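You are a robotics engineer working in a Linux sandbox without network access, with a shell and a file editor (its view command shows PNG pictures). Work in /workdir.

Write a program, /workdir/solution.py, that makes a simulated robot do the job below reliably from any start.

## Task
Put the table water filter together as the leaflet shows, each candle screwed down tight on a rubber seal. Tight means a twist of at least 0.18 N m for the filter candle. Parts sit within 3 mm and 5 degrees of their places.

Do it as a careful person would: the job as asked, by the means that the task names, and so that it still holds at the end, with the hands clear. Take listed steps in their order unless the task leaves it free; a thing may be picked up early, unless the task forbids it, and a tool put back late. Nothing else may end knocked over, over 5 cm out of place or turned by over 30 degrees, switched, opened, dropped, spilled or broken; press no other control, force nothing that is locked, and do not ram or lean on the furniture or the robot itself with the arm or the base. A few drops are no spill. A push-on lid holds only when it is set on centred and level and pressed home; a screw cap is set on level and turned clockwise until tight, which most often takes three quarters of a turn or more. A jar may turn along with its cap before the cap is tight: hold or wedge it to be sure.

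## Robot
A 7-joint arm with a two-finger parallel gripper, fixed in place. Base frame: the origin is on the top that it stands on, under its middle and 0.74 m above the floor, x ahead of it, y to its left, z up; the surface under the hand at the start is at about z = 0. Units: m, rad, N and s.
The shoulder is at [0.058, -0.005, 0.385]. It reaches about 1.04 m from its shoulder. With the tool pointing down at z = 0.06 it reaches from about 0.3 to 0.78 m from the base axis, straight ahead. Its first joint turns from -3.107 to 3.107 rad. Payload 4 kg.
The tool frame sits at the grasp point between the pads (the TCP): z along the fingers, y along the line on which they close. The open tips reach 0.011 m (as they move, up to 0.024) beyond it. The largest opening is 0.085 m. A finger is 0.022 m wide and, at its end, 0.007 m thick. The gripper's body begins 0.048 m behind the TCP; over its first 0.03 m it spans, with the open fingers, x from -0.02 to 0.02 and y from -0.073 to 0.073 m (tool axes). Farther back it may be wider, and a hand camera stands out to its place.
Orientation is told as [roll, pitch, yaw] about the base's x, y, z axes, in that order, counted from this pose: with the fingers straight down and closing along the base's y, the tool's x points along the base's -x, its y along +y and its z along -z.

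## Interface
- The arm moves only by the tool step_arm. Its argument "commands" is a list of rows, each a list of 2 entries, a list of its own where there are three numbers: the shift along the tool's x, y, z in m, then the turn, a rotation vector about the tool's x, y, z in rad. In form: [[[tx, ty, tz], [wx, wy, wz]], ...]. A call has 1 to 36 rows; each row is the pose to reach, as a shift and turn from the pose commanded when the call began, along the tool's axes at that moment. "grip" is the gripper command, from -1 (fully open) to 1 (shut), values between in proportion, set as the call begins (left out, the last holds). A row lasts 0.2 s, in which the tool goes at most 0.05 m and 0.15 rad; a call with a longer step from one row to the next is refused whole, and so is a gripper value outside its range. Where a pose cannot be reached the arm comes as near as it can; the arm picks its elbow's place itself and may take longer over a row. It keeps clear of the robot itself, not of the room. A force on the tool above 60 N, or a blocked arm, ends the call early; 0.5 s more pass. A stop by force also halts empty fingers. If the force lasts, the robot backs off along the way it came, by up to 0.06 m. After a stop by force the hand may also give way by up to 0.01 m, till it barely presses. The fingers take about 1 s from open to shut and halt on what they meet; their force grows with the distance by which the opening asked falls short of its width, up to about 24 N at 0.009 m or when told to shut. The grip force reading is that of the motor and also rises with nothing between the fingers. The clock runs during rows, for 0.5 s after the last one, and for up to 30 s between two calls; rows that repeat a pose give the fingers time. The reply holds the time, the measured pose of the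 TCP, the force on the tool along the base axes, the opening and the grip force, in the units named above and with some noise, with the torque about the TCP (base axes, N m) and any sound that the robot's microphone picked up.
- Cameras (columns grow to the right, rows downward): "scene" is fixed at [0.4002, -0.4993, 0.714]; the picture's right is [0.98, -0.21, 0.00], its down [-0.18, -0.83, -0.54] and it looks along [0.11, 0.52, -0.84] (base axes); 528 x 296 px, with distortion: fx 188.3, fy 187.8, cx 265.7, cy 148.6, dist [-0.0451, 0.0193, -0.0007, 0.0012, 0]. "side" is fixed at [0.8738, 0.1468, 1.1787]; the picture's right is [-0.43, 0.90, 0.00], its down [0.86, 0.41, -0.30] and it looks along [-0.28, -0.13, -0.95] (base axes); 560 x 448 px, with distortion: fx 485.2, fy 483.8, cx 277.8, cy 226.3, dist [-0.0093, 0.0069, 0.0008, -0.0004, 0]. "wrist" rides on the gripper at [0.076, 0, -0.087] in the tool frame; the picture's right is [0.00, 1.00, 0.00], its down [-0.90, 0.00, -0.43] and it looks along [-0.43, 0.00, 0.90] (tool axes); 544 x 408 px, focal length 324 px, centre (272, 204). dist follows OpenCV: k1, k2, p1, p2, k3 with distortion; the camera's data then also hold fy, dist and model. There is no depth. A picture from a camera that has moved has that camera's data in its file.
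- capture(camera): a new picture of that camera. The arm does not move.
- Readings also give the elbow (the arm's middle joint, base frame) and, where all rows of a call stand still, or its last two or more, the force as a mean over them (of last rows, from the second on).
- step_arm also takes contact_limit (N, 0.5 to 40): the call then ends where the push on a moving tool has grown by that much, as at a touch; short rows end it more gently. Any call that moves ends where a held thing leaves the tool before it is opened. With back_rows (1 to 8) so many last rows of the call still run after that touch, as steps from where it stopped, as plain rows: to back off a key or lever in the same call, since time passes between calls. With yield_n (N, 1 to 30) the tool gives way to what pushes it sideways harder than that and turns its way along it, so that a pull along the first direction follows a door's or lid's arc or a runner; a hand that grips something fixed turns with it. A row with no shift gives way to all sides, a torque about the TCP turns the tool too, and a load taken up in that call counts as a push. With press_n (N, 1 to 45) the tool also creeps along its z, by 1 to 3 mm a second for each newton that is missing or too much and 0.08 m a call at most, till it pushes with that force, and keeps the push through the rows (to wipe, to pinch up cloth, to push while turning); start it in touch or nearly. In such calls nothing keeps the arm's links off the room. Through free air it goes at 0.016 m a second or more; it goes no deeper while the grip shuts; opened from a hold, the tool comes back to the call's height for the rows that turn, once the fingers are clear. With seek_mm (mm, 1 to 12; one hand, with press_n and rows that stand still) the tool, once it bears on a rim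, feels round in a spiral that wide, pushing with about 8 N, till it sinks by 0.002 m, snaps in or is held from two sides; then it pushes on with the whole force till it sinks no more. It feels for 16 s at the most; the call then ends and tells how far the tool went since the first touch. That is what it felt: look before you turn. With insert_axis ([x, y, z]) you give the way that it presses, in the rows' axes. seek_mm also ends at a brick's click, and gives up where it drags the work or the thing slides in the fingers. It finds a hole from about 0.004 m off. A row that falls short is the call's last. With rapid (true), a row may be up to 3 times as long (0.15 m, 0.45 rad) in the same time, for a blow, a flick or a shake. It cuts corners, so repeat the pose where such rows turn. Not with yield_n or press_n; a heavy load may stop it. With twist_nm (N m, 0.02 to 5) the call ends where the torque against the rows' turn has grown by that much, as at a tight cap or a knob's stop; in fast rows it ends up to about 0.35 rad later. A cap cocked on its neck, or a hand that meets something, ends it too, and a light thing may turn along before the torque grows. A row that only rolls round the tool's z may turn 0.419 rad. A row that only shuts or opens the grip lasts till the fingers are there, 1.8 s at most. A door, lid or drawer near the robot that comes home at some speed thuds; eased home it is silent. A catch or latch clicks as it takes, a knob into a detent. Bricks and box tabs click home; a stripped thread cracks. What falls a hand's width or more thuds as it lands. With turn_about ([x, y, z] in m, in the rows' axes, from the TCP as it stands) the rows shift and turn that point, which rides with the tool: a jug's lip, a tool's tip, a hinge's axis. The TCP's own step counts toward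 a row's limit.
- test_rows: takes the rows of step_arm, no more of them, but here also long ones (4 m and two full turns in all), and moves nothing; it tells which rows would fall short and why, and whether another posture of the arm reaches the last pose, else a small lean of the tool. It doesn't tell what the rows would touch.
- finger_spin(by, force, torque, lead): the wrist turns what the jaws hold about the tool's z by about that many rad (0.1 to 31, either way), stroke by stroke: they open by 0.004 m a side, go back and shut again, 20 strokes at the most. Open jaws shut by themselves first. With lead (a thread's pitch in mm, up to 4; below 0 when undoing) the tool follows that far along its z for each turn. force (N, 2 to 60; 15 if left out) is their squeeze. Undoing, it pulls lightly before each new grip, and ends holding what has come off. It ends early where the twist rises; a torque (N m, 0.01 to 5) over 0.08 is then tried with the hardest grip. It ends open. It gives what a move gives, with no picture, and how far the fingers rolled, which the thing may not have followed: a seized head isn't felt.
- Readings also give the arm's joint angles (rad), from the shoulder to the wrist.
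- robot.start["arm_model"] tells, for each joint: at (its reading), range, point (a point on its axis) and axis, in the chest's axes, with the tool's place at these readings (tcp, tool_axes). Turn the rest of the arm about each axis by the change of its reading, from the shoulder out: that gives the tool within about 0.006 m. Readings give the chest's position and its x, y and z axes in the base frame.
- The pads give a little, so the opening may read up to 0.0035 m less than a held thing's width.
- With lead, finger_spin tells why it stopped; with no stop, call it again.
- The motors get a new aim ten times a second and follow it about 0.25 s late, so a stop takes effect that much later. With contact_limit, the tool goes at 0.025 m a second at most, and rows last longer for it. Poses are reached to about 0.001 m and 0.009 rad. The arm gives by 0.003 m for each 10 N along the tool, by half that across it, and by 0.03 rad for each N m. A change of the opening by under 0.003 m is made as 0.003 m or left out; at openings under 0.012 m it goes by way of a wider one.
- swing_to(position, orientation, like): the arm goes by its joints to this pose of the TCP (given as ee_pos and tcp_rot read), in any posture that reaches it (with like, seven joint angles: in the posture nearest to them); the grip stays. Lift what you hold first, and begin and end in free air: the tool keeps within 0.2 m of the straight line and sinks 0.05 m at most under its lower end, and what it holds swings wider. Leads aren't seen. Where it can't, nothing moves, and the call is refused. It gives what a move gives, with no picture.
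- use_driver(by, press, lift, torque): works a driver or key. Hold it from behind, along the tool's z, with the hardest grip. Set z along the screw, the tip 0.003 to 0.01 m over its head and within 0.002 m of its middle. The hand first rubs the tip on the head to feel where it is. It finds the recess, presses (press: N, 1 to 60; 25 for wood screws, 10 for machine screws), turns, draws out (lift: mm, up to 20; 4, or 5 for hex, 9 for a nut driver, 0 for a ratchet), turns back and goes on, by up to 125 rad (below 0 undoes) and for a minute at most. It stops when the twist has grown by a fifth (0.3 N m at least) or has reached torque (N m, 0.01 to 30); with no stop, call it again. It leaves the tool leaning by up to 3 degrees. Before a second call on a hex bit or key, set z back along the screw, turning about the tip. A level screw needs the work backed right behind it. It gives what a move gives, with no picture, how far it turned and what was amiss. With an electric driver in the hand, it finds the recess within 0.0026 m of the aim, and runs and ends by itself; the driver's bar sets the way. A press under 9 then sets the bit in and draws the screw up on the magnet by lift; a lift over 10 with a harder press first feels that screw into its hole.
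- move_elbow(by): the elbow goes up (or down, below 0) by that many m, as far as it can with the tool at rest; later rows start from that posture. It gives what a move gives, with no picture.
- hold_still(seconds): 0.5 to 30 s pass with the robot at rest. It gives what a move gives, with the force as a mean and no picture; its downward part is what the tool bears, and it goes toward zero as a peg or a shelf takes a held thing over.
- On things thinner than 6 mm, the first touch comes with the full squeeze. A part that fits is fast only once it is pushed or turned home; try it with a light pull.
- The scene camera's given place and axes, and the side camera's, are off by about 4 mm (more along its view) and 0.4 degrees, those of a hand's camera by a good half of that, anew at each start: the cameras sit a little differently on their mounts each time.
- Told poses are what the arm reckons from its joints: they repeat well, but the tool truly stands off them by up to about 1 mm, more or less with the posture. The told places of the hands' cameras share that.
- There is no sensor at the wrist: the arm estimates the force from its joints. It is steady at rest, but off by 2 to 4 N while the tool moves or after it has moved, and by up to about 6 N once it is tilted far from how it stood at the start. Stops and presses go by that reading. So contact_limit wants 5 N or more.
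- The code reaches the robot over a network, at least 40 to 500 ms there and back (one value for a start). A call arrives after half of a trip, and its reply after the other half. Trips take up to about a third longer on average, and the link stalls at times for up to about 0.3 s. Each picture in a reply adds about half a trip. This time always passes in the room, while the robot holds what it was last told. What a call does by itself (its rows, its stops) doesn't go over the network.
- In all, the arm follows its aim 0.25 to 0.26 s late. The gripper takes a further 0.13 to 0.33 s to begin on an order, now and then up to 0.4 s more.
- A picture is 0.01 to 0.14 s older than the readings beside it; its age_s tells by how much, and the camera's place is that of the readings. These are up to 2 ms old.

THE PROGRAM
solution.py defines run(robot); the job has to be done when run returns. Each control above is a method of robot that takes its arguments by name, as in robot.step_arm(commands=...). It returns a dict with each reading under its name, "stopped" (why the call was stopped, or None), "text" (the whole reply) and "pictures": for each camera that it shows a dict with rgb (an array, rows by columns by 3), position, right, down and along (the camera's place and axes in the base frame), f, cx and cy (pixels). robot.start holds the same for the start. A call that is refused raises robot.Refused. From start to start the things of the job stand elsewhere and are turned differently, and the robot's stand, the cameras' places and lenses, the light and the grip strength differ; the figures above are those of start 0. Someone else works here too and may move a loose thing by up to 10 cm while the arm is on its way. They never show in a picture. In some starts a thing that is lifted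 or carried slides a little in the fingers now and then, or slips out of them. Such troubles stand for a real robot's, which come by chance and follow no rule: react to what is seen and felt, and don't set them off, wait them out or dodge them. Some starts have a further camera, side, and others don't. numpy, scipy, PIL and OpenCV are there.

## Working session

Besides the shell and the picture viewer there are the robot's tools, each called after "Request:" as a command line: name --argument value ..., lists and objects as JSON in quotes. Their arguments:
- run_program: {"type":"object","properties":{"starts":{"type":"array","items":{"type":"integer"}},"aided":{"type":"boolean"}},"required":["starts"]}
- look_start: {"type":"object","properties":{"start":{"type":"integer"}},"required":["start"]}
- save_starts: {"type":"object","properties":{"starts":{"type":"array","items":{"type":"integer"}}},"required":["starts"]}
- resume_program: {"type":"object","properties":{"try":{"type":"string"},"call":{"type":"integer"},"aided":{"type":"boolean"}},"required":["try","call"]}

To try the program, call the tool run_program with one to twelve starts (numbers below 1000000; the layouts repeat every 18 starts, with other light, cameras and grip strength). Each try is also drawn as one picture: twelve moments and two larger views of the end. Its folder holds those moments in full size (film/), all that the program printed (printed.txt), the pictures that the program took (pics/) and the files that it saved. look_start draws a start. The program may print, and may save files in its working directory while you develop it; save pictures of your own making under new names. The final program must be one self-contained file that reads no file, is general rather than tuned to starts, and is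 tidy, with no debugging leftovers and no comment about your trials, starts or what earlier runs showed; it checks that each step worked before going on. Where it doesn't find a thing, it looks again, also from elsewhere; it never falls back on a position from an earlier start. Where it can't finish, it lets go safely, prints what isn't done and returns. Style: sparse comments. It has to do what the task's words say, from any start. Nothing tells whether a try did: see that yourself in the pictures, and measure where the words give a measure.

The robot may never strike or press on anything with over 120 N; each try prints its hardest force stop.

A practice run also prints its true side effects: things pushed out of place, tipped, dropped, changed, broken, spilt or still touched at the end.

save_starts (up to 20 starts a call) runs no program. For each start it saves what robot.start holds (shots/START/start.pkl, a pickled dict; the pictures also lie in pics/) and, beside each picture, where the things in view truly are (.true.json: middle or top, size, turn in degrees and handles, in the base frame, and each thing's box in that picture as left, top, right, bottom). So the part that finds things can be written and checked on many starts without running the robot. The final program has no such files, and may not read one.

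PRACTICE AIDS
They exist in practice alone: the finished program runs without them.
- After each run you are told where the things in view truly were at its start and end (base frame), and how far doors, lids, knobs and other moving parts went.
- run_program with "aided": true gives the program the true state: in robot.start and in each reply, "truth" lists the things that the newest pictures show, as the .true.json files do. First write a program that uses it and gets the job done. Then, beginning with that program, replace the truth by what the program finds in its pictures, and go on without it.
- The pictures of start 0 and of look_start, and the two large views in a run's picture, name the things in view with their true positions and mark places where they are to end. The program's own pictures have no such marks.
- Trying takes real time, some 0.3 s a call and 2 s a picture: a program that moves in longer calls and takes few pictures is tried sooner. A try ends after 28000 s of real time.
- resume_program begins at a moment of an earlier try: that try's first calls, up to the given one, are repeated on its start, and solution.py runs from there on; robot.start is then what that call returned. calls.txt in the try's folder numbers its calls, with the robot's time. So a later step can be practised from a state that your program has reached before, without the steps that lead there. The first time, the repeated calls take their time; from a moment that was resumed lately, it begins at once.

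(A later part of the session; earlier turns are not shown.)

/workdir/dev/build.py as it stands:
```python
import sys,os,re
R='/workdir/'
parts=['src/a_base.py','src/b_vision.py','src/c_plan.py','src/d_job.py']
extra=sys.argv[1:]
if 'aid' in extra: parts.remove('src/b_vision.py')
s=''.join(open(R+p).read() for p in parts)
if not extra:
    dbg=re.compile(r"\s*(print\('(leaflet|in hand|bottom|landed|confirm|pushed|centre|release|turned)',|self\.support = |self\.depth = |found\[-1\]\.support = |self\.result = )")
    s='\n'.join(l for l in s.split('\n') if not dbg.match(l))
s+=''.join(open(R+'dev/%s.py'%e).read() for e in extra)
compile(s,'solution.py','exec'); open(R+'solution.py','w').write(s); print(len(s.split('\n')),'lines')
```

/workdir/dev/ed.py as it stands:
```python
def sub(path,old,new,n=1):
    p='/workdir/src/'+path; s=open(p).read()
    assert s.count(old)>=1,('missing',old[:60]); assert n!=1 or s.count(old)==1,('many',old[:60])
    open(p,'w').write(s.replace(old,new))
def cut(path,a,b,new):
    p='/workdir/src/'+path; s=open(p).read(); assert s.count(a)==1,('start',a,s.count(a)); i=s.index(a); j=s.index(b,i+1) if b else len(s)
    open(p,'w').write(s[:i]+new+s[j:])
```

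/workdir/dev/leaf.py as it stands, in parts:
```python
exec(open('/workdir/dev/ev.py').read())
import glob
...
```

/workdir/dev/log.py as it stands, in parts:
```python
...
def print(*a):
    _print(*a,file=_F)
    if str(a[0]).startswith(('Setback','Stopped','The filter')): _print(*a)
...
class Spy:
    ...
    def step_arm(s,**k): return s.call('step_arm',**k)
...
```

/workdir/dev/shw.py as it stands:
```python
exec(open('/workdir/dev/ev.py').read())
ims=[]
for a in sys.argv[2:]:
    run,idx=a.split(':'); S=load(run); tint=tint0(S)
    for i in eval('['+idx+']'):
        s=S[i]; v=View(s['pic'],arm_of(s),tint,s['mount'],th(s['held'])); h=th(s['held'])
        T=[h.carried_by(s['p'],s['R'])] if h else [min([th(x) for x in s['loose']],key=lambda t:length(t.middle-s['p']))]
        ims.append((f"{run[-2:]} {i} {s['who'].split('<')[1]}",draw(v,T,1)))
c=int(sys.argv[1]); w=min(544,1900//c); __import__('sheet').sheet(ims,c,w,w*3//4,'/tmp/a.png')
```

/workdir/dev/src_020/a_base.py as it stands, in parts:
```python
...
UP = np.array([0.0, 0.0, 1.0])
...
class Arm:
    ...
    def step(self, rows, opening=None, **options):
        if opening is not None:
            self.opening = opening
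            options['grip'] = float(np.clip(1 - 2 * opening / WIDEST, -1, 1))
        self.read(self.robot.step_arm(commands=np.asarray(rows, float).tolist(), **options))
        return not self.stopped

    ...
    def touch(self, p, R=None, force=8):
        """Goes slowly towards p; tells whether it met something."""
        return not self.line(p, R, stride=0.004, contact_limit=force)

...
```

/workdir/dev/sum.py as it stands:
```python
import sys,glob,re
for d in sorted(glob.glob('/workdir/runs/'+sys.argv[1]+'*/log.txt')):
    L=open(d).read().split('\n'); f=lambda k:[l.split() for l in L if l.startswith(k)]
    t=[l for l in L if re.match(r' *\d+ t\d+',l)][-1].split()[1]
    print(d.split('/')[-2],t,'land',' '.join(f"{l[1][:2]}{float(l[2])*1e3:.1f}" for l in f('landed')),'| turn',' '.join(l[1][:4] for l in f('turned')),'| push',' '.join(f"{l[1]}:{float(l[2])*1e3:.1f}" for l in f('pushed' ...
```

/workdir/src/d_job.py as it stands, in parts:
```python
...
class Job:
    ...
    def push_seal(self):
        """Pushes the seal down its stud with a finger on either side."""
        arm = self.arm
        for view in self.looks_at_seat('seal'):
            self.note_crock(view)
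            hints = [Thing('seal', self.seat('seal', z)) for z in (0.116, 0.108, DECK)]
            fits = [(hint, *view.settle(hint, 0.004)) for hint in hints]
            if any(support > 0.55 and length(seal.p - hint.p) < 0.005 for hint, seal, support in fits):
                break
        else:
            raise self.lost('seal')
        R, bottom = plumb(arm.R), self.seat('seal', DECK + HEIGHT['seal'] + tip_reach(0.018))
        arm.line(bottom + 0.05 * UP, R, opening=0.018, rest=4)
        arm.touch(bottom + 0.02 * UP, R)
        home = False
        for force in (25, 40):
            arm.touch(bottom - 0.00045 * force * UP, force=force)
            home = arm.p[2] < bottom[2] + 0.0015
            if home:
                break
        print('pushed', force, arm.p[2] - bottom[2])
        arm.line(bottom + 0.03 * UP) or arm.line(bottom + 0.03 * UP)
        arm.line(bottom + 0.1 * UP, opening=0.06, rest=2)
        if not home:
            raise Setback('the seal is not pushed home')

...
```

```bash
cd /workdir && grep -n "Setback" -B14 -A6 runs/022_start49/log.txt | sed 's/q\[[^]]*\]//' | cut -c1-210
```

```text
114-pushed 25 -0.0004918722079416682
115- 94 t208/192 step_arm<push_seal<fit n1 p[0.4396 0.0017 0.1623]  F[1.6 -0.2 0.1] Tz-0.11 w0.0179 g0.2 
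116- 95 t210/193 step_arm<push_seal<fit n4 p[0.4411 0.0015 0.2323]  F[0.7 0.1 0.4] Tz-0.07 w0.0605 g0.1 
117- 96 picture 33 look<looks_at_seat<confirm
118-confirm seal 0.89 [ 0.7 -0.5  0. ]
119- 97 t212/195 step_arm<grip<travel n1 p[0.4409 0.0015 0.2322]  F[0.7 0.1 0.5] Tz-0.07 w0.0663 g0.0 
120- 98 t217/198 swing_to<swing<travel n0 p[0.648 0.002 0.1726]  F[-0.9 0.0 0.1] Tz0.03 w0.0663 g0.1 
121- 99 picture 34 look<approach<pick
122-100 t224/203 step_arm<approach<pick n25 p[0.6624 0.0465 0.0885]  F[-0.2 -1.5 2.0] Tz0.23 w0.0663 g0.2 
123-101 picture 35 look<approach<pick
124-102 t229/207 step_arm<approach<pick n16 p[0.6733 0.0701 0.033]  F[1.1 -1.1 1.2] Tz0.27 w0.0663 g0.0 
125-103 t231/209 step_arm<grip<pick n1 p[0.6729 0.0699 0.0334]  F[0.4 -1.0 1.5] Tz0.15 w0.0452 g41.2 
126-104 t233/211 step_arm<rise<pick n6 p[0.6466 0.0079 0.1724]  F[-0.1 -0.3 -0.5] Tz0.01 w0.0452 g41.5 
127-105 picture 36 look<check_hold<pick
128:Setback: the candle lies oddly in the hand
129-106 t237/215 swing_to<swing<travel n0 p[0.5703 -0.0512 0.1742]  F[0.8 -1.0 -0.9] Tz0.17 w0.0452 g40.8 
130-107 picture 37 look<check_hold<set_down
131-in hand candle 0.7261904761904762 [-1.2  0.1 -0.3] [ 0.  -0.7  0.1]
132-108 t245/223 step_arm<set_down<insist n32 p[0.5984 -0.0043 0.0418]  F[-0.4 -1.6 1.1] Tz0.24 w0.0452 g41.0 
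133-109 t246/225 step_arm<set_down<insist n4 p[0.5991 -0.0026 0.0348]  F[0.0 -0.9 2.7] Tz0.13 w0.0452 g41.9 stopped in row 4: the force on the tool changed by as much as was asked; the commanded pose now lies o
134-110 t248/226 step_arm<grip<let_go n1 p[0.5991 -0.0026 0.0348]  F[0.1 -0.8 2.4] Tz0.13 w0.0663 g0.1 
--
139-115 picture 39 look<over_crock<insist
140-116 t260/234 step_arm<grip<travel n1 p[0.3953 0.0133 0.32]  F[1.1 0.0 0.0] Tz-0.03 w0.0663 g0.1 
141-117 t265/236 swing_to<swing<travel n0 p[0.5655 -0.0528 0.1658]  F[-1.2 0.0 1.8] Tz-0.1 w0.0663 g0.1 
142-118 picture 40 look<approach<pick
143-119 t272/240 step_arm<approach<pick n24 p[0.5846 -0.021 0.0807]  F[-0.8 -0.5 2.0] Tz0.19 w0.0663 g0.2 
144-120 picture 41 look<approach<pick
145-121 t276/244 step_arm<approach<pick n15 p[0.5945 -0.0019 0.0262]  F[0.4 -1.0 2.2] Tz0.25 w0.0663 g0.0 
146-122 t279/245 step_arm<grip<pick n1 p[0.5942 -0.002 0.0263]  F[0.5 -0.6 2.1] Tz0.24 w0.0452 g42.5 
147-123 t280/247 step_arm<rise<pick n6 p[0.5779 -0.031 0.1056]  F[-0.1 -0.5 1.6] Tz0.03 w0.0101 g1.2 stopped in row 5: the held thing left the tool; the commanded pose is now the measured one
148-124 t283/248 step_arm<grip<check_hold n1 p[0.5779 -0.0311 0.1055]  F[-0.3 -0.8 2.2] Tz0.11 w0.0655 g0.1 
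149-125 t284/249 step_arm<get_clear<check_hold n2 p[0.567 -0.0485 0.1544]  F[0.4 -0.4 1.2] Tz0.02 w0.0655 g0.0 
150-126 t286/250 step_arm<grip<travel n1 p[0.5677 -0.0486 0.1547]  F[0.0 -0.6 0.7] Tz-0.04 w0.085 g0.1 
151-127 t291/253 swing_to<swing<travel n0 p[0.5758 -0.0309 0.3613]  F[0.2 -0.5 -1.4] Tz0.13 w0.085 g0.0 
152-128 picture 42 look<views<search
153:Setback: the candle is not in the hand
154-129 t294/256 step_arm<grip<travel n1 p[0.5759 -0.0307 0.3617]  F[0.0 -0.7 -0.6] Tz0.15 w0.0663 g0.0 
155-130 t298/258 swing_to<swing<travel n0 p[0.5683 -0.0501 0.1657]  F[-0.3 -1.0 2.2] Tz0.2 w0.0663 g0.1 
156-131 picture 43 look<approach<pick
157-132 t305/263 step_arm<approach<pick n24 p[0.5848 -0.0179 0.0805]  F[-0.4 -1.4 2.2] Tz0.17 w0.0663 g0.2 
158-133 picture 44 look<approach<pick
159-134 t310/266 step_arm<approach<pick n15 p[0.5962 0.0018 0.0265]  F[1.0 -0.9 1.9] Tz0.24 w0.0663 g0.1 
```

```bash
cd /workdir && grep "grip<pick\|grip<let_go\|Setback\|^landed\|<search" runs/022_start44/log.txt | sed 's/F\[.*Tz[^ ]*//' | cut -c1-170 | sed -n 10,60p
```

```text
Setback: the seal is not pushed home
112 t202/187 step_arm<grip<pick n1 p[0.6692 -0.1588 0.0251] q[-0.26 1.19 0.0 1.09 -0.0 0.86 0.12]  w0.0455 g37.8 
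119 t219/204 step_arm<grip<let_go n1 p[0.6003 0.1605 0.025] q[0.3 1.08 0.02 1.4 -0.04 0.66 -1.05]  w0.0664 g0.1 
128 t240/220 step_arm<grip<pick n1 p[0.6001 0.162 0.0258] q[0.75 1.19 0.1 1.6 1.24 0.73 0.52]  w0.0455 g38.3 
137 t262/241 step_arm<grip<let_go n1 p[0.5623 0.1963 0.0462] q[-0.02 1.29 -0.07 1.14 -0.63 1.23 2.46]  w0.0664 g0.1 
146 t281/254 step_arm<grip<pick n1 p[0.5605 0.198 0.0751] q[0.38 0.95 0.0 1.52 0.0 0.67 0.52]  w0.0436 g37.4 
landed candle 0.11513195014189459 True
222 t417/419 step_arm<grip<let_go n1 p[0.4341 -0.0893 0.1827] q[-0.03 0.52 0.28 2.04 -0.25 0.61 -0.76]  w0.0664 g0.0 
230 t435/428 step_arm<grip<pick n1 p[0.7663 -0.0508 0.0248] q[-0.06 1.42 0.04 0.53 -0.03 1.2 -0.79]  w0.0455 g38.2 
237 t450/442 step_arm<grip<let_go n1 p[0.6809 -0.081 0.0258] q[-0.09 1.18 0.05 1.11 0.0 0.84 -1.46]  w0.0664 g0.1 
246 t468/455 step_arm<grip<pick n1 p[0.6822 -0.0814 0.0264] q[-0.46 1.52 -0.03 0.58 -0.67 1.47 -0.89]  w0.0455 g37.7 
255 t490/475 step_arm<grip<let_go n1 p[0.6824 -0.115 0.0455] q[0.15 1.44 0.06 0.69 0.63 1.39 -2.2]  w0.0664 g0.0 
264 t510/487 step_arm<grip<pick n1 p[0.6821 -0.1175 0.0753] q[-0.19 1.12 -0.0 1.08 0.0 0.94 -0.53]  w0.0436 g37.4 
landed candle 0.11478651359412526 True
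346 t654/694 step_arm<grip<let_go n1 p[0.4549 -0.0125 0.1831] q[0.18 0.54 0.3 2.0 -0.26 0.64 -0.81]  w0.0664 g0.1 
354 t674/707 step_arm<grip<pick n1 p[0.8083 -0.2404 0.0279] q[-0.44 1.41 -0.03 0.64 -0.4 0.84 1.09]  w0.0455 g38.0 
361 t690/722 step_arm<grip<let_go n1 p[0.6797 -0.0813 0.028] q[-0.37 1.23 -0.06 1.12 -0.49 0.9 2.0]  w0.0664 g0.1 
371 t710/735 step_arm<grip<pick n1 p[0.6805 -0.0807 0.0269] q[0.2 1.52 0.03 0.6 0.66 1.46 0.89]  w0.046 g37.2 
380 t732/756 step_arm<grip<let_go n1 p[0.6796 -0.0449 0.0461] q[-0.39 1.4 0.0 0.78 -0.7 1.36 2.26]  w0.0669 g0.1 
390 picture 94 look<views<search
397 t768/783 step_arm<grip<pick n1 p[0.7682 0.089 0.0264] q[0.11 1.25 0.0 0.97 -0.06 0.71 0.22]  w0.0449 g38.2 
404 t785/803 step_arm<grip<let_go n1 p[0.4799 0.2398 0.0269] q[0.27 0.98 -0.16 1.83 -0.37 0.27 1.57]  w0.066 g0.1 
413 t804/819 step_arm<grip<pick n1 p[0.4797 0.2409 0.0256] q[0.84 1.35 0.03 1.05 0.48 1.4 0.5]  w0.0451 g38.0 
422 t827/848 step_arm<grip<let_go n1 p[0.4818 0.2761 0.0455] q[0.11 1.18 -0.1 1.47 -0.77 0.97 2.54]  w0.0664 g0.0 
431 t847/865 step_arm<grip<pick n1 p[0.4808 0.2779 0.0747] q[0.58 0.9 -0.0 1.65 0.0 0.59 0.52]  w0.0436 g37.0 
landed candle 0.11462025717519783 True
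480 t958/1039 step_arm<grip<let_go n1 p[0.5109 -0.0699 0.1838] q[0.03 0.63 0.29 1.79 -0.25 0.75 -0.84]  w0.066 g0.0 
490 t975/1054 step_arm<grip<pick n1 p[0.339 0.1429 0.1164] q[0.5 0.6 0.03 2.3 -0.04 0.24 -1.34]  w0.0035 g35.0 
landed drum 0.1007834221468108 True
500 t993/1082 step_arm<grip<let_go n1 p[0.4982 0.0187 0.2166] q[0.06 0.53 0.02 1.82 -0.0 0.79 -0.44]  w0.0299 g0.1 
510 t1010/1095 step_arm<grip<pick n1 p[0.5943 -0.3034 0.0314] q[-0.5 1.15 0.02 1.17 -0.01 0.83 -0.0]  w0.0161 g38.8 
landed strainer 0.20432102422827542 True
520 t1026/1118 step_arm<grip<let_go n1 p[0.4674 -0.0562 0.2353] q[-0.16 0.45 -0.04 1.9 0.04 0.78 1.23]  w0.0407 g0.0 
530 t1045/1133 step_arm<grip<pick n1 p[0.2269 0.3767 0.0426] q[1.14 0.88 -0.01 1.98 0.04 0.28 -0.04]  w0.0255 g38.5 
landed lid 0.21794117215443332 True
540 t1061/1156 step_arm<grip<let_go n1 p[0.4667 -0.057 0.2602] q[-0.14 0.41 0.0 1.86 -0.0 0.87 0.13]  w0.0499 g0.0 
```

```bash
cd /workdir && awk '/^371 /,/^391 /' runs/022_start44/log.txt | sed 's/q\[[^]]*\]//' | cut -c1-190; python3 dev/shw.py 3 022_start44:89,022_start44:90,022_start44:91,022_start44:92,022_start44:93,022_start44:94 2>&1 | tail -3
```

```text
371 t710/735 step_arm<grip<pick n1 p[0.6805 -0.0807 0.0269]  F[-1.1 1.0 3.2] Tz0.51 w0.046 g37.2 
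372 t712/737 step_arm<rise<pick n6 p[0.6943 -0.0248 0.1659]  F[-1.9 2.1 -2.3] Tz0.43 w0.046 g37.7 
373 picture 89 look<check_hold<pick
in hand candle 0.9878048780487805 [-1.1  0.1  0.9] [0.1 0.6 0. ]
374 t714/740 swing_to<swing<travel n0 p[0.6566 -0.0351 0.3022]  F[-0.7 1.8 -3.3] Tz0.19 w0.046 g37.3 
375 t720/745 swing_to<swing<travel n0 p[0.6622 -0.0916 0.3054]  F[-1.5 1.1 -3.3] Tz-0.11 w0.046 g37.0 
376 t721/746 swing_to<swing<travel n0 p[0.6806 -0.1012 0.1853]  F[-0.6 1.6 -2.1] Tz0.12 w0.046 g37.7 
377 picture 90 look<check_hold<set_down
in hand candle 1.0 [-0.8 -0.2  0.8] [-0.1  1.  -0. ]
378 t728/753 step_arm<set_down<fetch n32 p[0.6791 -0.0471 0.0565]  F[-1.1 -0.4 -1.4] Tz0.0 w0.046 g37.2 
379 t730/755 step_arm<set_down<fetch n4 p[0.6796 -0.0448 0.0461]  F[-2.5 0.7 -1.2] Tz-0.02 w0.046 g37.4 stopped in row 4: the force on the tool changed by as much as was asked; the commanded
380 t732/756 step_arm<grip<let_go n1 p[0.6796 -0.0449 0.0461]  F[-2.0 0.9 -1.3] Tz-0.03 w0.0669 g0.1 
381 t734/757 step_arm<rise<let_go n6 p[0.6791 -0.102 0.1858]  F[-0.1 1.8 -0.8] Tz0.03 w0.0669 g0.0 
382 picture 91 look<set_down<fetch
383 t740/761 swing_to<swing<travel n0 p[0.679 -0.0435 0.2147]  F[-1.8 1.9 -0.6] Tz0.09 w0.0669 g0.1 
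384 picture 92 look<approach<pick
385 t746/766 step_arm<approach<pick n25 p[0.6791 -0.0424 0.1149]  F[-1.3 2.5 0.5] Tz0.06 w0.0669 g0.0 
386 picture 93 look<approach<pick
387 t748/767 step_arm<pick<fetch n6 p[0.6797 -0.0444 0.2156]  F[-1.5 2.9 -2.1] Tz0.01 w0.0669 g0.1 
388 t749/769 step_arm<grip<travel n1 p[0.6796 -0.0433 0.2153]  F[-0.9 2.0 -1.3] Tz0.02 w0.0851 g0.0 
389 t751/770 swing_to<swing<travel n0 p[0.6409 -0.0396 0.3588]  F[-1.5 1.0 -1.8] Tz-0.04 w0.0851 g0.0 
390 picture 94 look<views<search
391 t754/772 step_arm<grip<travel n1 p[0.641 -0.0401 0.3581]  F[-1.8 0.9 -1.4] Tz0.0 w0.0664 g0.1 
    run,idx=a.split(':'); S=load(run); tint=tint0(S)
    ^^^^^^^
ValueError: too many values to unpack (expected 2)
```

View /tmp/a.png

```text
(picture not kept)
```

```bash
cd /workdir && python3 dev/shw.py 2 022_start44:91,92,93,94 2>&1 | tail -3
```

```text
(no output)
```

View /tmp/a.png

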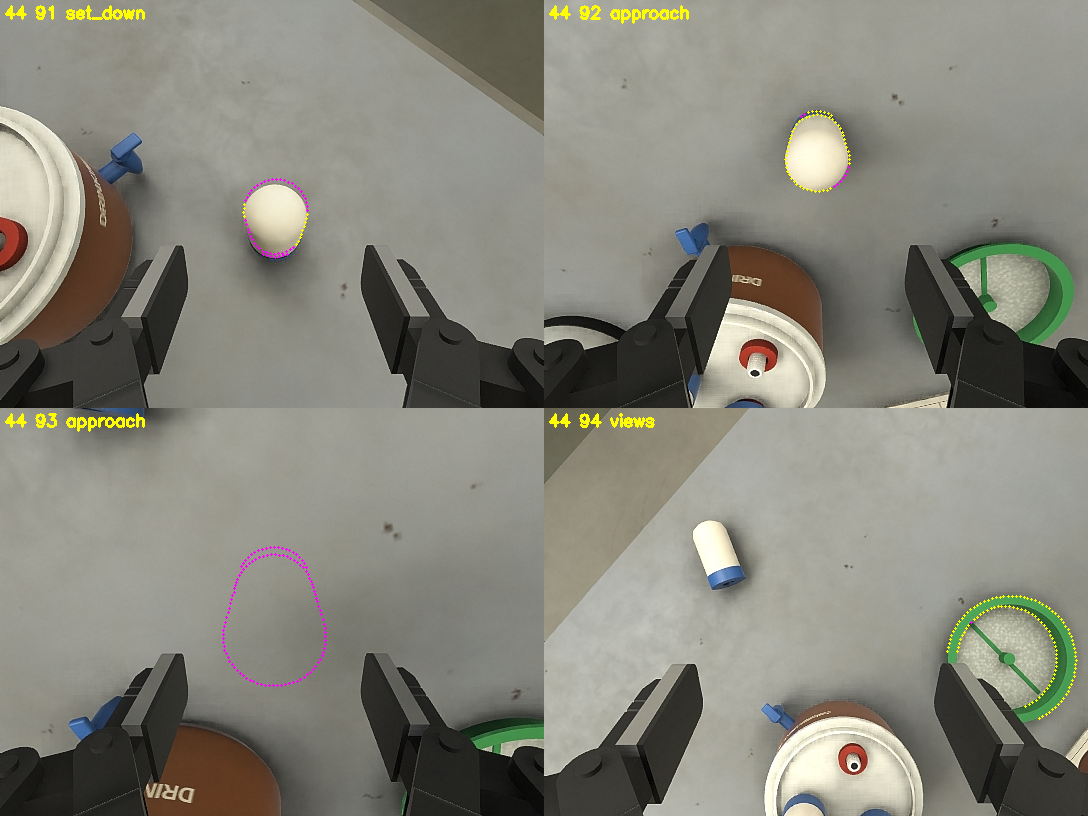

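```bash
cd /workdir && cat > dev/exp_push.py <<'E'

def dev_run(robot):
    arm=Arm(robot)
    for i in range(26):
        r=robot.step_arm(commands=[[[0,0,0.002],[0,0,0]]]*3)
        _print(i, r['ee_pos'][2], r['wrist_force'], r['width'], (r['stopped'] or '')[:30])
        if r['ee_pos'][2]<0.1335 and r['wrist_force'][2]>30 or r['stopped']: break
    robot.step_arm(commands=[[[0,0,-0.04],[0,0,0]]]*2)
E
python3 dev/build.py log exp_push
```

```text
1466 lines
```

Request:
resume_program --try "022_start44" --call 92

```text
start 44: the program ran to its end; ended at 190 s after 18 calls; force stops 0; side effects: none; picture: runs/023_start44/film.png
truly, at the start (base frame, m): rubber seal middle [0.475, 0.324, 0.004], turned 0.0 degrees; rubber seal middle [0.335, -0.11, 0.004], turned 153.0 degrees; rubber seal middle [0.345, 0.246, 0.004], turned -31.0 degrees; filter drum middle [0.274, 0.093, 0.061], turned -140.0 degrees; silt strainer middle [0.594, -0.303, 0.011], turned -140.0 degrees; filter lid middle [0.227, 0.377, 0.017], turned 6.0 degrees; filter candle middle [0.767, -0.05, 0.023], turned 41.0 degrees; filter candle middle [0.669, -0.159, 0.023], turned -98.0 degrees; filter candle middle [0.808, -0.239, 0.023], turned 114.0 degrees; filter crock middle [0.482, -0.041, 0.06], turned 135.0 degrees
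truly, at the end (base frame, m): rubber seal middle [0.435, -0.089, 0.104], turned -26.0 degrees; rubber seal middle [0.512, -0.069, 0.104], turned -124.0 degrees; rubber seal middle [0.456, -0.012, 0.104], turned -57.0 degrees; filter drum middle [0.274, 0.093, 0.061], turned -140.0 degrees; silt strainer middle [0.594, -0.303, 0.011], turned -140.0 degrees; filter lid middle [0.227, 0.377, 0.017], turned 6.0 degrees; filter candle middle [0.767, -0.05, 0.023], turned 41.0 degrees; filter candle middle [0.669, -0.159, 0.023], turned -98.0 degrees; filter candle middle [0.808, -0.239, 0.023], turned 114.0 degrees; filter crock middle [0.482, -0.041, 0.06], turned 135.0 degrees; filter leaflet middle [0.432, -0.493, 0.133], turned 136.0 degrees
0 0.151 [-1.6, 1.0, 2.5] 0.018 
1 0.1508 [-2.6, 1.1, 5.4] 0.018 
2 0.1505 [-3.9, 1.4, 9.5] 0.018 
3 0.1501 [-5.1, 1.6, 13.6] 0.018 
4 0.1498 [-6.2, 2.5, 16.1] 0.018 
5 0.1494 [-7.3, 2.9, 20.0] 0.0185 
6 0.1485 [-10.2, 3.4, 24.0] 0.0185 
7 0.1421 [-6.8, 3.2, 15.2] 0.018 
8 0.1417 [-7.9, 3.8, 17.4] 0.018 
9 0.1397 [-8.4, 3.2, 18.6] 0.018 
10 0.1378 [-9.6, 2.9, 19.1] 0.018 
11 0.1358 [-9.3, 2.8, 18.8] 0.018 
12 0.1335 [-9.4, 3.6, 19.6] 0.018 
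13 0.1322 [-10.4, 2.8, 21.0] 0.018 
14 0.1322 [-12.3, 4.2, 25.6] 0.018 
15 0.1321 [-13.6, 4.5, 29.8] 0.0185 
16 0.1321 [-14.9, 4.8, 33.9] 0.0185
```

```bash
cd /workdir && cat > dev/exp_push.py <<'E'

def dev_run(robot):
    arm=Arm(robot)
    for f,n in ((30,5),(30,5),(30,5),(30,10),(45,15)):
        r=robot.step_arm(commands=[[[0,0,0],[0,0,0]]]*n,press_n=f)
        _print(f,n,r['time'], r['ee_pos'], r['wrist_force'], r['width'], (r['stopped'] or '')[:80])
    _print(r['text'][-500:])
    r=robot.step_arm(commands=[[[0,0,-0.03],[0,0,0]]]*2)
    _print(r['ee_pos'], r['wrist_force'], r['stopped'])
E
python3 dev/build.py log exp_push
```

```text
1467 lines
```

Request:
resume_program --try "022_start44" --call 92

```text
start 44: the program ran to its end; ended at 180 s after 6 calls; force stops 0; side effects: none; picture: runs/024_start44/film.png
truly, at the start (base frame, m): rubber seal middle [0.475, 0.324, 0.004], turned 0.0 degrees; rubber seal middle [0.335, -0.11, 0.004], turned 153.0 degrees; rubber seal middle [0.345, 0.246, 0.004], turned -31.0 degrees; filter drum middle [0.274, 0.093, 0.061], turned -140.0 degrees; silt strainer middle [0.594, -0.303, 0.011], turned -140.0 degrees; filter lid middle [0.227, 0.377, 0.017], turned 6.0 degrees; filter candle middle [0.767, -0.05, 0.023], turned 41.0 degrees; filter candle middle [0.669, -0.159, 0.023], turned -98.0 degrees; filter candle middle [0.808, -0.239, 0.023], turned 114.0 degrees; filter crock middle [0.482, -0.041, 0.06], turned 135.0 degrees
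truly, at the end (base frame, m): rubber seal middle [0.435, -0.089, 0.104], turned -26.0 degrees; rubber seal middle [0.512, -0.069, 0.104], turned -124.0 degrees; rubber seal middle [0.456, -0.012, 0.104], turned -57.0 degrees; filter drum middle [0.274, 0.093, 0.061], turned -140.0 degrees; silt strainer middle [0.594, -0.303, 0.011], turned -140.0 degrees; filter lid middle [0.227, 0.377, 0.017], turned 6.0 degrees; filter candle middle [0.767, -0.05, 0.023], turned 41.0 degrees; filter candle middle [0.669, -0.159, 0.023], turned -98.0 degrees; filter candle middle [0.808, -0.239, 0.023], turned 114.0 degrees; filter crock middle [0.482, -0.041, 0.06], turned 135.0 degrees; filter leaflet middle [0.432, -0.493, 0.133], turned 136.0 degrees
30 5 169.4 [0.5112, -0.0678, 0.1496] [-9.6, 3.2, 29.1] 0.0187 
30 5 171.1 [0.5083, -0.0676, 0.1418] [-9.4, 2.9, 18.4] 0.018 
30 5 172.7 [0.5082, -0.0676, 0.1322] [-13.4, 4.6, 27.2] 0.018 
30 10 175.3 [0.5082, -0.0676, 0.1321] [-14.6, 4.8, 31.4] 0.0185 
45 15 178.9 [0.5083, -0.0676, 0.1321] [-17.7, 5.6, 45.5] 0.0187 
time: 178.9
ee_pos: [0.5083, -0.0676, 0.1321]
tcp_rot: [0.002, 0.0, 2.885]
wrist_force: [-17.7, 5.6, 45.5]
mean force: [-17.75, 5.57, 44.39]
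torque: [-0.23, 0.05, 0.15]
width: 0.0187
gripper_force: 2.6
joint angles: [-0.145, 0.719, 0.009, 1.826, -0.009, 0.599, -0.096]
elbow: [0.334, -0.0459, 0.7009]
joints allow a turn about the tool's z of: [3.84, -4.189]
chest position: [-0.0002, 0.0001, 0.3847]
chest axes: [[1.0, 0.0, 0.0008], [0.0, 1.0, -0.0001], [-0.0008, 0.0001, 1.0]]
[0.5108, -0.0686, 0.1428] [-1.6, 1.6, -0.3] None
```

```bash
cd /workdir && python3 - <<'E'
import sys; sys.path.insert(0,'/workdir/dev')
from ed import sub
sub('d_job.py',"""        home = False
        for force in (25, 40):
            arm.touch(bottom - 0.00045 * force * UP, force=force)
            home = arm.p[2] < bottom[2] + 0.0015
            if home:
                break
        print('pushed', force, arm.p[2] - bottom[2])
""","""        for force in (25, 40):
            arm.touch(bottom - 0.00045 * force * UP, force=force)
            if arm.p[2] < bottom[2] + 0.0015:
                break
        else:
            arm.step(np.zeros((15, 2, 3)), press_n=45)
        home = arm.p[2] < bottom[2] + 0.0015
        print('pushed', force, arm.p[2] - bottom[2])
""")
E
cat runs/*/printed.txt | grep "^Setback" | sort | uniq -c | sort -rn | head -20; grep -h "left the tool" runs/0{15,16,17,18,19,20,22}*/log.txt | awk '{print $3}' | sort | uniq -c; cat dev/slips.py | head -20
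```

```text
     24 Setback: the candle could not be taken up
     13 Setback: the candle is not in the hand
     10 Setback: no clear way for the arm
      7 Setback: the seal did not find its seat
      5 Setback: the seal is not in the hand
      4 Setback: the seal is not pushed home
      3 Setback: the strainer is not in the hand
      3 Setback: the drum lies oddly in the hand
      2 Setback: the seal lies oddly in the hand
      2 Setback: the lid lies oddly in the hand
      2 Setback: the lid is not in the hand
      2 Setback: the candle lies oddly in the hand
      1 Setback: the strainer did not find its seat
      1 Setback: the seal stopped 1 mm short of its seat
      1 Setback: the seal stopped 0 mm short of its seat
      1 Setback: the drum is not in the hand
      1 Setback: the candle is not on its seat
      1 Setback: stopped in row 3: the force on the tool passed its limit at 88 N (the readings are from after the stop); the commanded pose is now the measured one
      1 Setback: stopped in row 3: the force on the tool passed its limit at 85 N (the readings are from after the stop); the commanded pose is now the measured one
      1 Setback: stopped in row 3: the force on the tool passed its limit at 84 N (the readings are from after the stop); the commanded pose is now the measured one
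      1 step_arm<push_seal<fit
     13 step_arm<rise<pick
      4 swing_to<swing<travel
import sys,glob,re,numpy as np
P=lambda l:np.array([float(x) for x in re.search(r' p\[(.*?)\]',l).group(1).split()])
for d in [d for a in sys.argv[1].split(',') for d in sorted(glob.glob('/workdir/runs/'+a+'*/log.txt'))]:
    L=open(d).read().split('\n'); g=None
    for i,l in enumerate(L):
        if 'grip<pick' in l: g=l
        if 'left the tool' in l and g:
            k=next((x for x in L[i:i+40] if x.startswith('Setback')),'')
            print(d.split('/')[-2],l.split()[2],'from',P(g).round(2),'moved',(P(l)-P(g)).round(2),'thud' in l,k[13:22])
```

```bash
cd /workdir && python3 dev/slips.py 01,02; grep -l "passed its limit" runs/*/printed.txt; grep -l "drum is not in the hand\|drum lies oddly" runs/*/printed.txt
```

```text
017_start18 step_arm<rise<pick from [0.28 0.14 0.12] moved [-0.    0.    0.13] False drum is n
017_start26 step_arm<rise<pick from [0.56 0.2  0.03] moved [-0.01 -0.04  0.1 ] False candle is
018_start24 step_arm<rise<pick from [ 0.91 -0.16  0.03] moved [-0.04  0.04  0.14] False candle is
018_start25 swing_to<swing<travel from [0.61 0.14 0.03] moved [-0.03 -0.04  0.16] True seal is n
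018_start25 step_arm<rise<pick from [ 0.66 -0.13  0.03] moved [-0.01 -0.05  0.13] False candle is
019_start25 step_arm<rise<pick from [ 0.64 -0.12  0.08] moved [-0.    0.    0.14] False candle is
019_start25 step_arm<rise<pick from [ 0.57 -0.17  0.04] moved [0.02 0.05 0.1 ] False candle is
019_start25 step_arm<rise<pick from [ 0.58 -0.18  0.04] moved [0.02 0.07 0.13] False candle is
019_start25 swing_to<swing<travel from [0.17 0.32 0.04] moved [ 0.21 -0.12  0.24] False lid is no
019_start31 swing_to<swing<travel from [0.47 0.39 0.03] moved [ 0.03 -0.16  0.16] True seal is n
019_start31 step_arm<rise<pick from [0.44 0.36 0.08] moved [-0.    0.    0.13] False candle is
019_start31 step_arm<rise<pick from [0.13 0.45 0.04] moved [-0.   -0.    0.11] False lid is no
020_start34 swing_to<swing<travel from [0.52 0.36 0.03] moved [-0.04 -0.21  0.19] False seal is n
020_start34 step_arm<rise<pick from [0.48 0.17 0.13] moved [-0.    0.    0.14] False seal is n
020_start36 step_arm<rise<pick from [ 0.54 -0.34  0.03] moved [-0.   -0.    0.09] False strainer 
020_start41 step_arm<push_seal<fit from [0.57 0.24 0.03] moved [-0.06 -0.4   0.12] False 
022_start45 step_arm<rise<pick from [ 0.6  -0.04  0.03] moved [ 0.01 -0.03  0.08] False candle is
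022_start49 step_arm<rise<pick from [ 0.59 -0.    0.03] moved [-0.02 -0.03  0.08] False candle is
runs/017_start22/printed.txt
runs/017_start18/printed.txt
runs/018_start22/printed.txt
runs/018_start28/printed.txt
```

```bash
cd /workdir && python3 dev/build.py log
```

```text
1459 lines
```

Request:
run_program --starts '[44,53]'

```text
start 44: the program ran to its end; ended at 944 s after 466 calls; force stops 0; side effects: none; picture: runs/025_start44/film.png
truly, at the start (base frame, m): rubber seal middle [0.475, 0.324, 0.004], turned 0.0 degrees; rubber seal middle [0.335, -0.11, 0.004], turned 153.0 degrees; rubber seal middle [0.345, 0.246, 0.004], turned -31.0 degrees; filter drum middle [0.274, 0.093, 0.061], turned -140.0 degrees; silt strainer middle [0.594, -0.303, 0.011], turned -140.0 degrees; filter lid middle [0.227, 0.377, 0.017], turned 6.0 degrees; filter candle middle [0.767, -0.05, 0.023], turned 41.0 degrees; filter candle middle [0.669, -0.159, 0.023], turned -98.0 degrees; filter candle middle [0.808, -0.239, 0.023], turned 114.0 degrees; filter crock middle [0.482, -0.041, 0.06], turned 135.0 degrees
truly, at the end (base frame, m): rubber seal middle [0.433, -0.087, 0.104], turned -28.0 degrees; rubber seal middle [0.511, -0.07, 0.104], turned -128.0 degrees; rubber seal middle [0.458, -0.011, 0.104], turned -60.0 degrees; filter drum middle [0.467, -0.055, 0.161], turned -113.0 degrees; silt strainer middle [0.467, -0.056, 0.215], turned -48.0 degrees; filter lid middle [0.466, -0.056, 0.235], turned -63.0 degrees; filter candle middle [0.457, -0.011, 0.152], turned 18.0 degrees; filter candle middle [0.432, -0.086, 0.152], turned 131.0 degrees; filter candle middle [0.51, -0.07, 0.152], turned -147.0 degrees; filter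 crock middle [0.483, -0.041, 0.06], turned 132.0 degrees
The filter is put together.

start 53: the program ran to its end; ended at 814 s after 381 calls; force stops 0; side effects: none; picture: runs/025_start53/film.png
truly, at the start (base frame, m): rubber seal middle [0.575, 0.492, 0.004], turned -91.0 degrees; rubber seal middle [0.217, 0.384, 0.004], turned -143.0 degrees; rubber seal middle [0.329, 0.36, 0.004], turned -79.0 degrees; filter drum middle [0.242, 0.232, 0.061], turned 179.0 degrees; silt strainer middle [0.682, 0.134, 0.011], turned -85.0 degrees; filter lid middle [-0.034, 0.337, 0.017], turned -130.0 degrees; filter candle middle [0.34, 0.485, 0.023], turned 73.0 degrees; filter candle middle [0.863, 0.354, 0.023], turned 56.0 degrees; filter candle middle [0.664, 0.325, 0.023], turned 52.0 degrees
truly, at the end (base frame, m): rubber seal middle [0.51, 0.314, 0.104], turned -105.0 degrees; rubber seal middle [0.471, 0.245, 0.104], turned -165.0 degrees; rubber seal middle [0.43, 0.314, 0.104], turned -71.0 degrees; filter drum middle [0.47, 0.291, 0.161], turned -165.0 degrees; silt strainer middle [0.47, 0.29, 0.215], turned 0.0 degrees; filter lid middle [0.469, 0.291, 0.235], turned 155.0 degrees; filter candle middle [0.47, 0.245, 0.152], turned 39.0 degrees; filter candle middle [0.51, 0.314, 0.152], turned 35.0 degrees; filter candle middle [0.43, 0.313, 0.152], turned 143.0 degrees; filter crock middle [0.47, 0.312, 0.06], turned -180.0 degrees
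The filter is put together.
```

```bash
cd /workdir && python3 dev/sum.py 025; for s in 44 53; do echo == $s; grep "push_seal<\|^pushed\|^Setback\|^confirm seal" runs/025_start$s/log.txt | grep -v picture | sed 's/q\[[^]]*\]//; s/step_arm<push_seal<fit//' | cut -c1-110 | tail -10; done
```

```text
025_start44 t944/1161 land se113.0 se111.8 se113.0 ca114.8 ca115.1 ca114.5 dr100.9 st204.1 li217.9 | turn 19.0 18.9 18.9 | push 25:-0.2 25:-0.3 25:-0.1 | conf min 0.79 9 | picks 9 searches 1 swingsplit 0
025_start53 t813/978 land se112.8 se112.7 se114.1 ca114.9 ca114.7 ca114.9 dr101.2 st204.2 li218.0 | turn 19.0 18.9 18.9 | push 25:-0.5 25:-0.6 40:-0.6 | conf min 0.79 9 | picks 9 searches 0 swingsplit 0
== 44
 69 t137/133  n1 p[0.4551 -0.0122 0.163]  F[-1.4 1.1 -2.5] Tz0.08 w0.018 g0.0 
 70 t139/135  n4 p[0.4542 -0.0111 0.232]  F[-1.1 2.4 -0.5] Tz-0.06 w0.0601 g0.0 
confirm seal 0.89 [ 0.6 -0.3  0. ]
 91 t173/171  n7 p[0.5118 -0.0691 0.1823]  F[-1.5 1.5 0.9] Tz0.08 w0.018 g0.1 
 92 t175/172  n8 p[0.5112 -0.0686 0.1525]  F[-0.7 1.5 1.0] Tz0.19 w0.018 g0.0 
 93 t178/176  n8 p[0.51 -0.0682 0.1325]  F[-1.4 2.0 -0.3] Tz-0.01 w0.018 g0.0 stopped in row 8: the force on t
pushed 25 -9.187220794165674e-05
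 94 t179/177  n1 p[0.5121 -0.0696 0.1623]  F[-0.2 1.4 -2.5] Tz0.03 w0.018 g0.1 
 95 t180/178  n4 p[0.5118 -0.0673 0.2326]  F[-0.9 0.4 -0.5] Tz-0.08 w0.0596 g0.1 
confirm seal 0.89 [ 0.9 -0.3  0. ]
== 53
 70 t131/126  n4 p[0.43 0.3127 0.2322]  F[-2.1 0.4 -0.2] Tz-0.07 w0.06 g0.0 
confirm seal 0.89 [0.7 0.5 0. ]
 91 t164/161  n6 p[0.5091 0.3124 0.1828]  F[-1.9 -0.5 0.9] Tz0.02 w0.0184 g0.1 
 92 t166/163  n8 p[0.509 0.3126 0.1521]  F[-2.9 -0.5 0.8] Tz0.07 w0.0184 g0.0 
 93 t168/165  n8 p[0.5098 0.3129 0.1447]  F[-0.6 -0.4 2.3] Tz0.05 w0.0151 g1.2 stopped in row 7: the force on 
 94 t171/169  n8 p[0.5083 0.3127 0.132]  F[-12.7 -7.6 30.9] Tz-0.05 w0.0192 g1.7 
pushed 40 -0.0005918722079416572
 95 t171/171  n1 p[0.5096 0.3125 0.1456]  F[-2.0 -0.3 -0.3] Tz-0.12 w0.0184 g0.0 
 96 t173/172  n5 p[0.5095 0.3122 0.2326]  F[-1.7 1.1 -0.8] Tz0.01 w0.0604 g0.0 
confirm seal 0.89 [1.1 0.5 0. ]
```

```bash
cd /workdir && python3 dev/build.py log && sed -i 's/for force in (25, 40):/for force in (6, 7):/' solution.py && grep -n "for force in" solution.py
```

```text
1459 lines
1300:        for force in (6, 7):
```

Request:
run_program --starts '[44]'

```text
start 44: the program ran to its end; ended at 957 s after 482 calls; force stops 0; side effects: none; picture: runs/026_start44/film.png
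truly, at the start (base frame, m): rubber seal middle [0.475, 0.324, 0.004], turned 0.0 degrees; rubber seal middle [0.335, -0.11, 0.004], turned 153.0 degrees; rubber seal middle [0.345, 0.246, 0.004], turned -31.0 degrees; filter drum middle [0.274, 0.093, 0.061], turned -140.0 degrees; silt strainer middle [0.594, -0.303, 0.011], turned -140.0 degrees; filter lid middle [0.227, 0.377, 0.017], turned 6.0 degrees; filter candle middle [0.767, -0.05, 0.023], turned 41.0 degrees; filter candle middle [0.669, -0.159, 0.023], turned -98.0 degrees; filter candle middle [0.808, -0.239, 0.023], turned 114.0 degrees; filter crock middle [0.482, -0.041, 0.06], turned 135.0 degrees
truly, at the end (base frame, m): rubber seal middle [0.434, -0.089, 0.104], turned -26.0 degrees; rubber seal middle [0.511, -0.07, 0.104], turned -126.0 degrees; rubber seal middle [0.457, -0.012, 0.104], turned -58.0 degrees; filter drum middle [0.467, -0.056, 0.161], turned -111.0 degrees; silt strainer middle [0.467, -0.056, 0.215], turned -47.0 degrees; filter lid middle [0.466, -0.056, 0.235], turned -62.0 degrees; filter candle middle [0.456, -0.012, 0.152], turned 16.0 degrees; filter candle middle [0.433, -0.088, 0.152], turned 130.0 degrees; filter candle middle [0.511, -0.07, 0.152], turned 145.0 degrees; filter crock middle [0.482, -0.042, 0.06], turned 133.0 degrees
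The filter is put together.
```

```bash
cd /workdir && python3 dev/sum.py 026; grep "push_seal<\|^pushed\|^Setback\|^confirm seal" runs/026_start44/log.txt | grep -v picture | sed 's/q\[[^]]*\]//; s/step_arm<push_seal<fit//' | cut -c1-110; python3 dev/build.py && cp solution.py dev/final_v2.py && diff dev/final_v1.py solution.py
```

```text
026_start44 t956/1119 land se113.6 se111.7 se113.5 ca114.5 ca114.9 ca115.0 dr101.1 st204.3 li218.1 | turn 19.0 19.0 18.9 | push 7:-0.6 7:-0.5 7:-0.7 | conf min 0.77 9 | picks 9 searches 0 swingsplit 0
 41 t87/73  n5 p[0.4348 -0.0894 0.1831]  F[-1.4 1.4 1.4] Tz0.02 w0.0176 g0.2 
 42 t89/74  n8 p[0.4346 -0.0886 0.152]  F[-0.7 0.4 1.7] Tz0.01 w0.0176 g0.0 
 43 t91/76  n6 p[0.4342 -0.0888 0.1485]  F[-1.1 1.1 1.0] Tz0.06 w0.0176 g0.0 stopped in row 3: the force on th
 44 t92/76  n5 p[0.4349 -0.0889 0.1478]  F[-2.6 0.9 -1.5] Tz0.04 w0.0176 g0.0 stopped in row 3: the force on t
 45 t95/82  n15 p[0.4351 -0.0887 0.132]  F[-10.6 2.9 44.9] Tz0.0 w0.0185 g3.1 
pushed 7 -0.0005918722079416572
 46 t96/84  n1 p[0.4334 -0.0894 0.1433]  F[-1.1 1.6 -1.8] Tz0.05 w0.0176 g0.1 
 47 t98/85  n5 p[0.435 -0.0894 0.233]  F[-0.8 1.2 -1.4] Tz-0.28 w0.0596 g0.1 
confirm seal 0.89 [ 0.7 -0.4  0. ]
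 68 t131/121  n6 p[0.4548 -0.0124 0.182]  F[-1.2 1.3 -0.6] Tz0.03 w0.018 g0.1 
 69 t133/122  n8 p[0.4553 -0.0125 0.1527]  F[-1.8 0.3 1.4] Tz-0.04 w0.018 g0.1 
 70 t135/124  n6 p[0.4551 -0.012 0.1435]  F[-1.2 0.5 0.5] Tz0.15 w0.018 g0.0 stopped in row 5: the force on th
 71 t136/125  n4 p[0.4552 -0.0121 0.141]  F[-2.1 0.6 1.4] Tz0.22 w0.018 g0.0 stopped in row 3: the force on th
 72 t139/131  n15 p[0.4557 -0.0127 0.1321]  F[-10.2 1.9 44.5] Tz0.2 w0.0187 g2.7 
pushed 7 -0.0004918722079416682
 73 t140/132  n1 p[0.4536 -0.0113 0.1436]  F[-1.1 1.4 -3.1] Tz0.03 w0.018 g0.1 
 74 t142/133  n5 p[0.4551 -0.0123 0.2326]  F[-1.9 0.6 -1.1] Tz-0.14 w0.0601 g0.0 
confirm seal 0.89 [ 0.9 -0.2  0. ]
 95 t176/160  n7 p[0.5119 -0.0686 0.1824]  F[-1.3 2.0 0.0] Tz-0.05 w0.018 g0.1 
 96 t179/161  n8 p[0.512 -0.0691 0.153]  F[-0.9 1.5 1.0] Tz-0.07 w0.018 g0.1 
 97 t180/162  n6 p[0.5109 -0.0686 0.1462]  F[-0.5 1.0 1.0] Tz0.03 w0.018 g0.0 stopped in row 4: the force on t
 98 t181/164  n5 p[0.5121 -0.0684 0.146]  F[-1.9 1.0 0.7] Tz0.0 w0.018 g0.0 stopped in row 3: the force on the
 99 t185/171  n15 p[0.5119 -0.0678 0.1319]  F[-14.1 4.1 45.0] Tz0.01 w0.0187 g2.8 
pushed 7 -0.0006918722079416739
100 t186/173  n1 p[0.511 -0.0693 0.1412]  F[-1.4 2.5 -1.2] Tz0.15 w0.018 g0.0 
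101 t187/174  n5 p[0.5124 -0.0687 0.2332]  F[-1.2 2.0 -1.0] Tz0.2 w0.0596 g0.0 
confirm seal 0.89 [0.4 0.1 0. ]
1405 lines
1290d1289
<         home = False
1293,1294c1292
<             home = arm.p[2] < bottom[2] + 0.0015
<             if home:
---
>             if arm.p[2] < bottom[2] + 0.0015:
1295a1294,1296
>         else:
>             arm.step(np.zeros((15, 2, 3)), press_n=45)
>         home = arm.p[2] < bottom[2] + 0.0015
```

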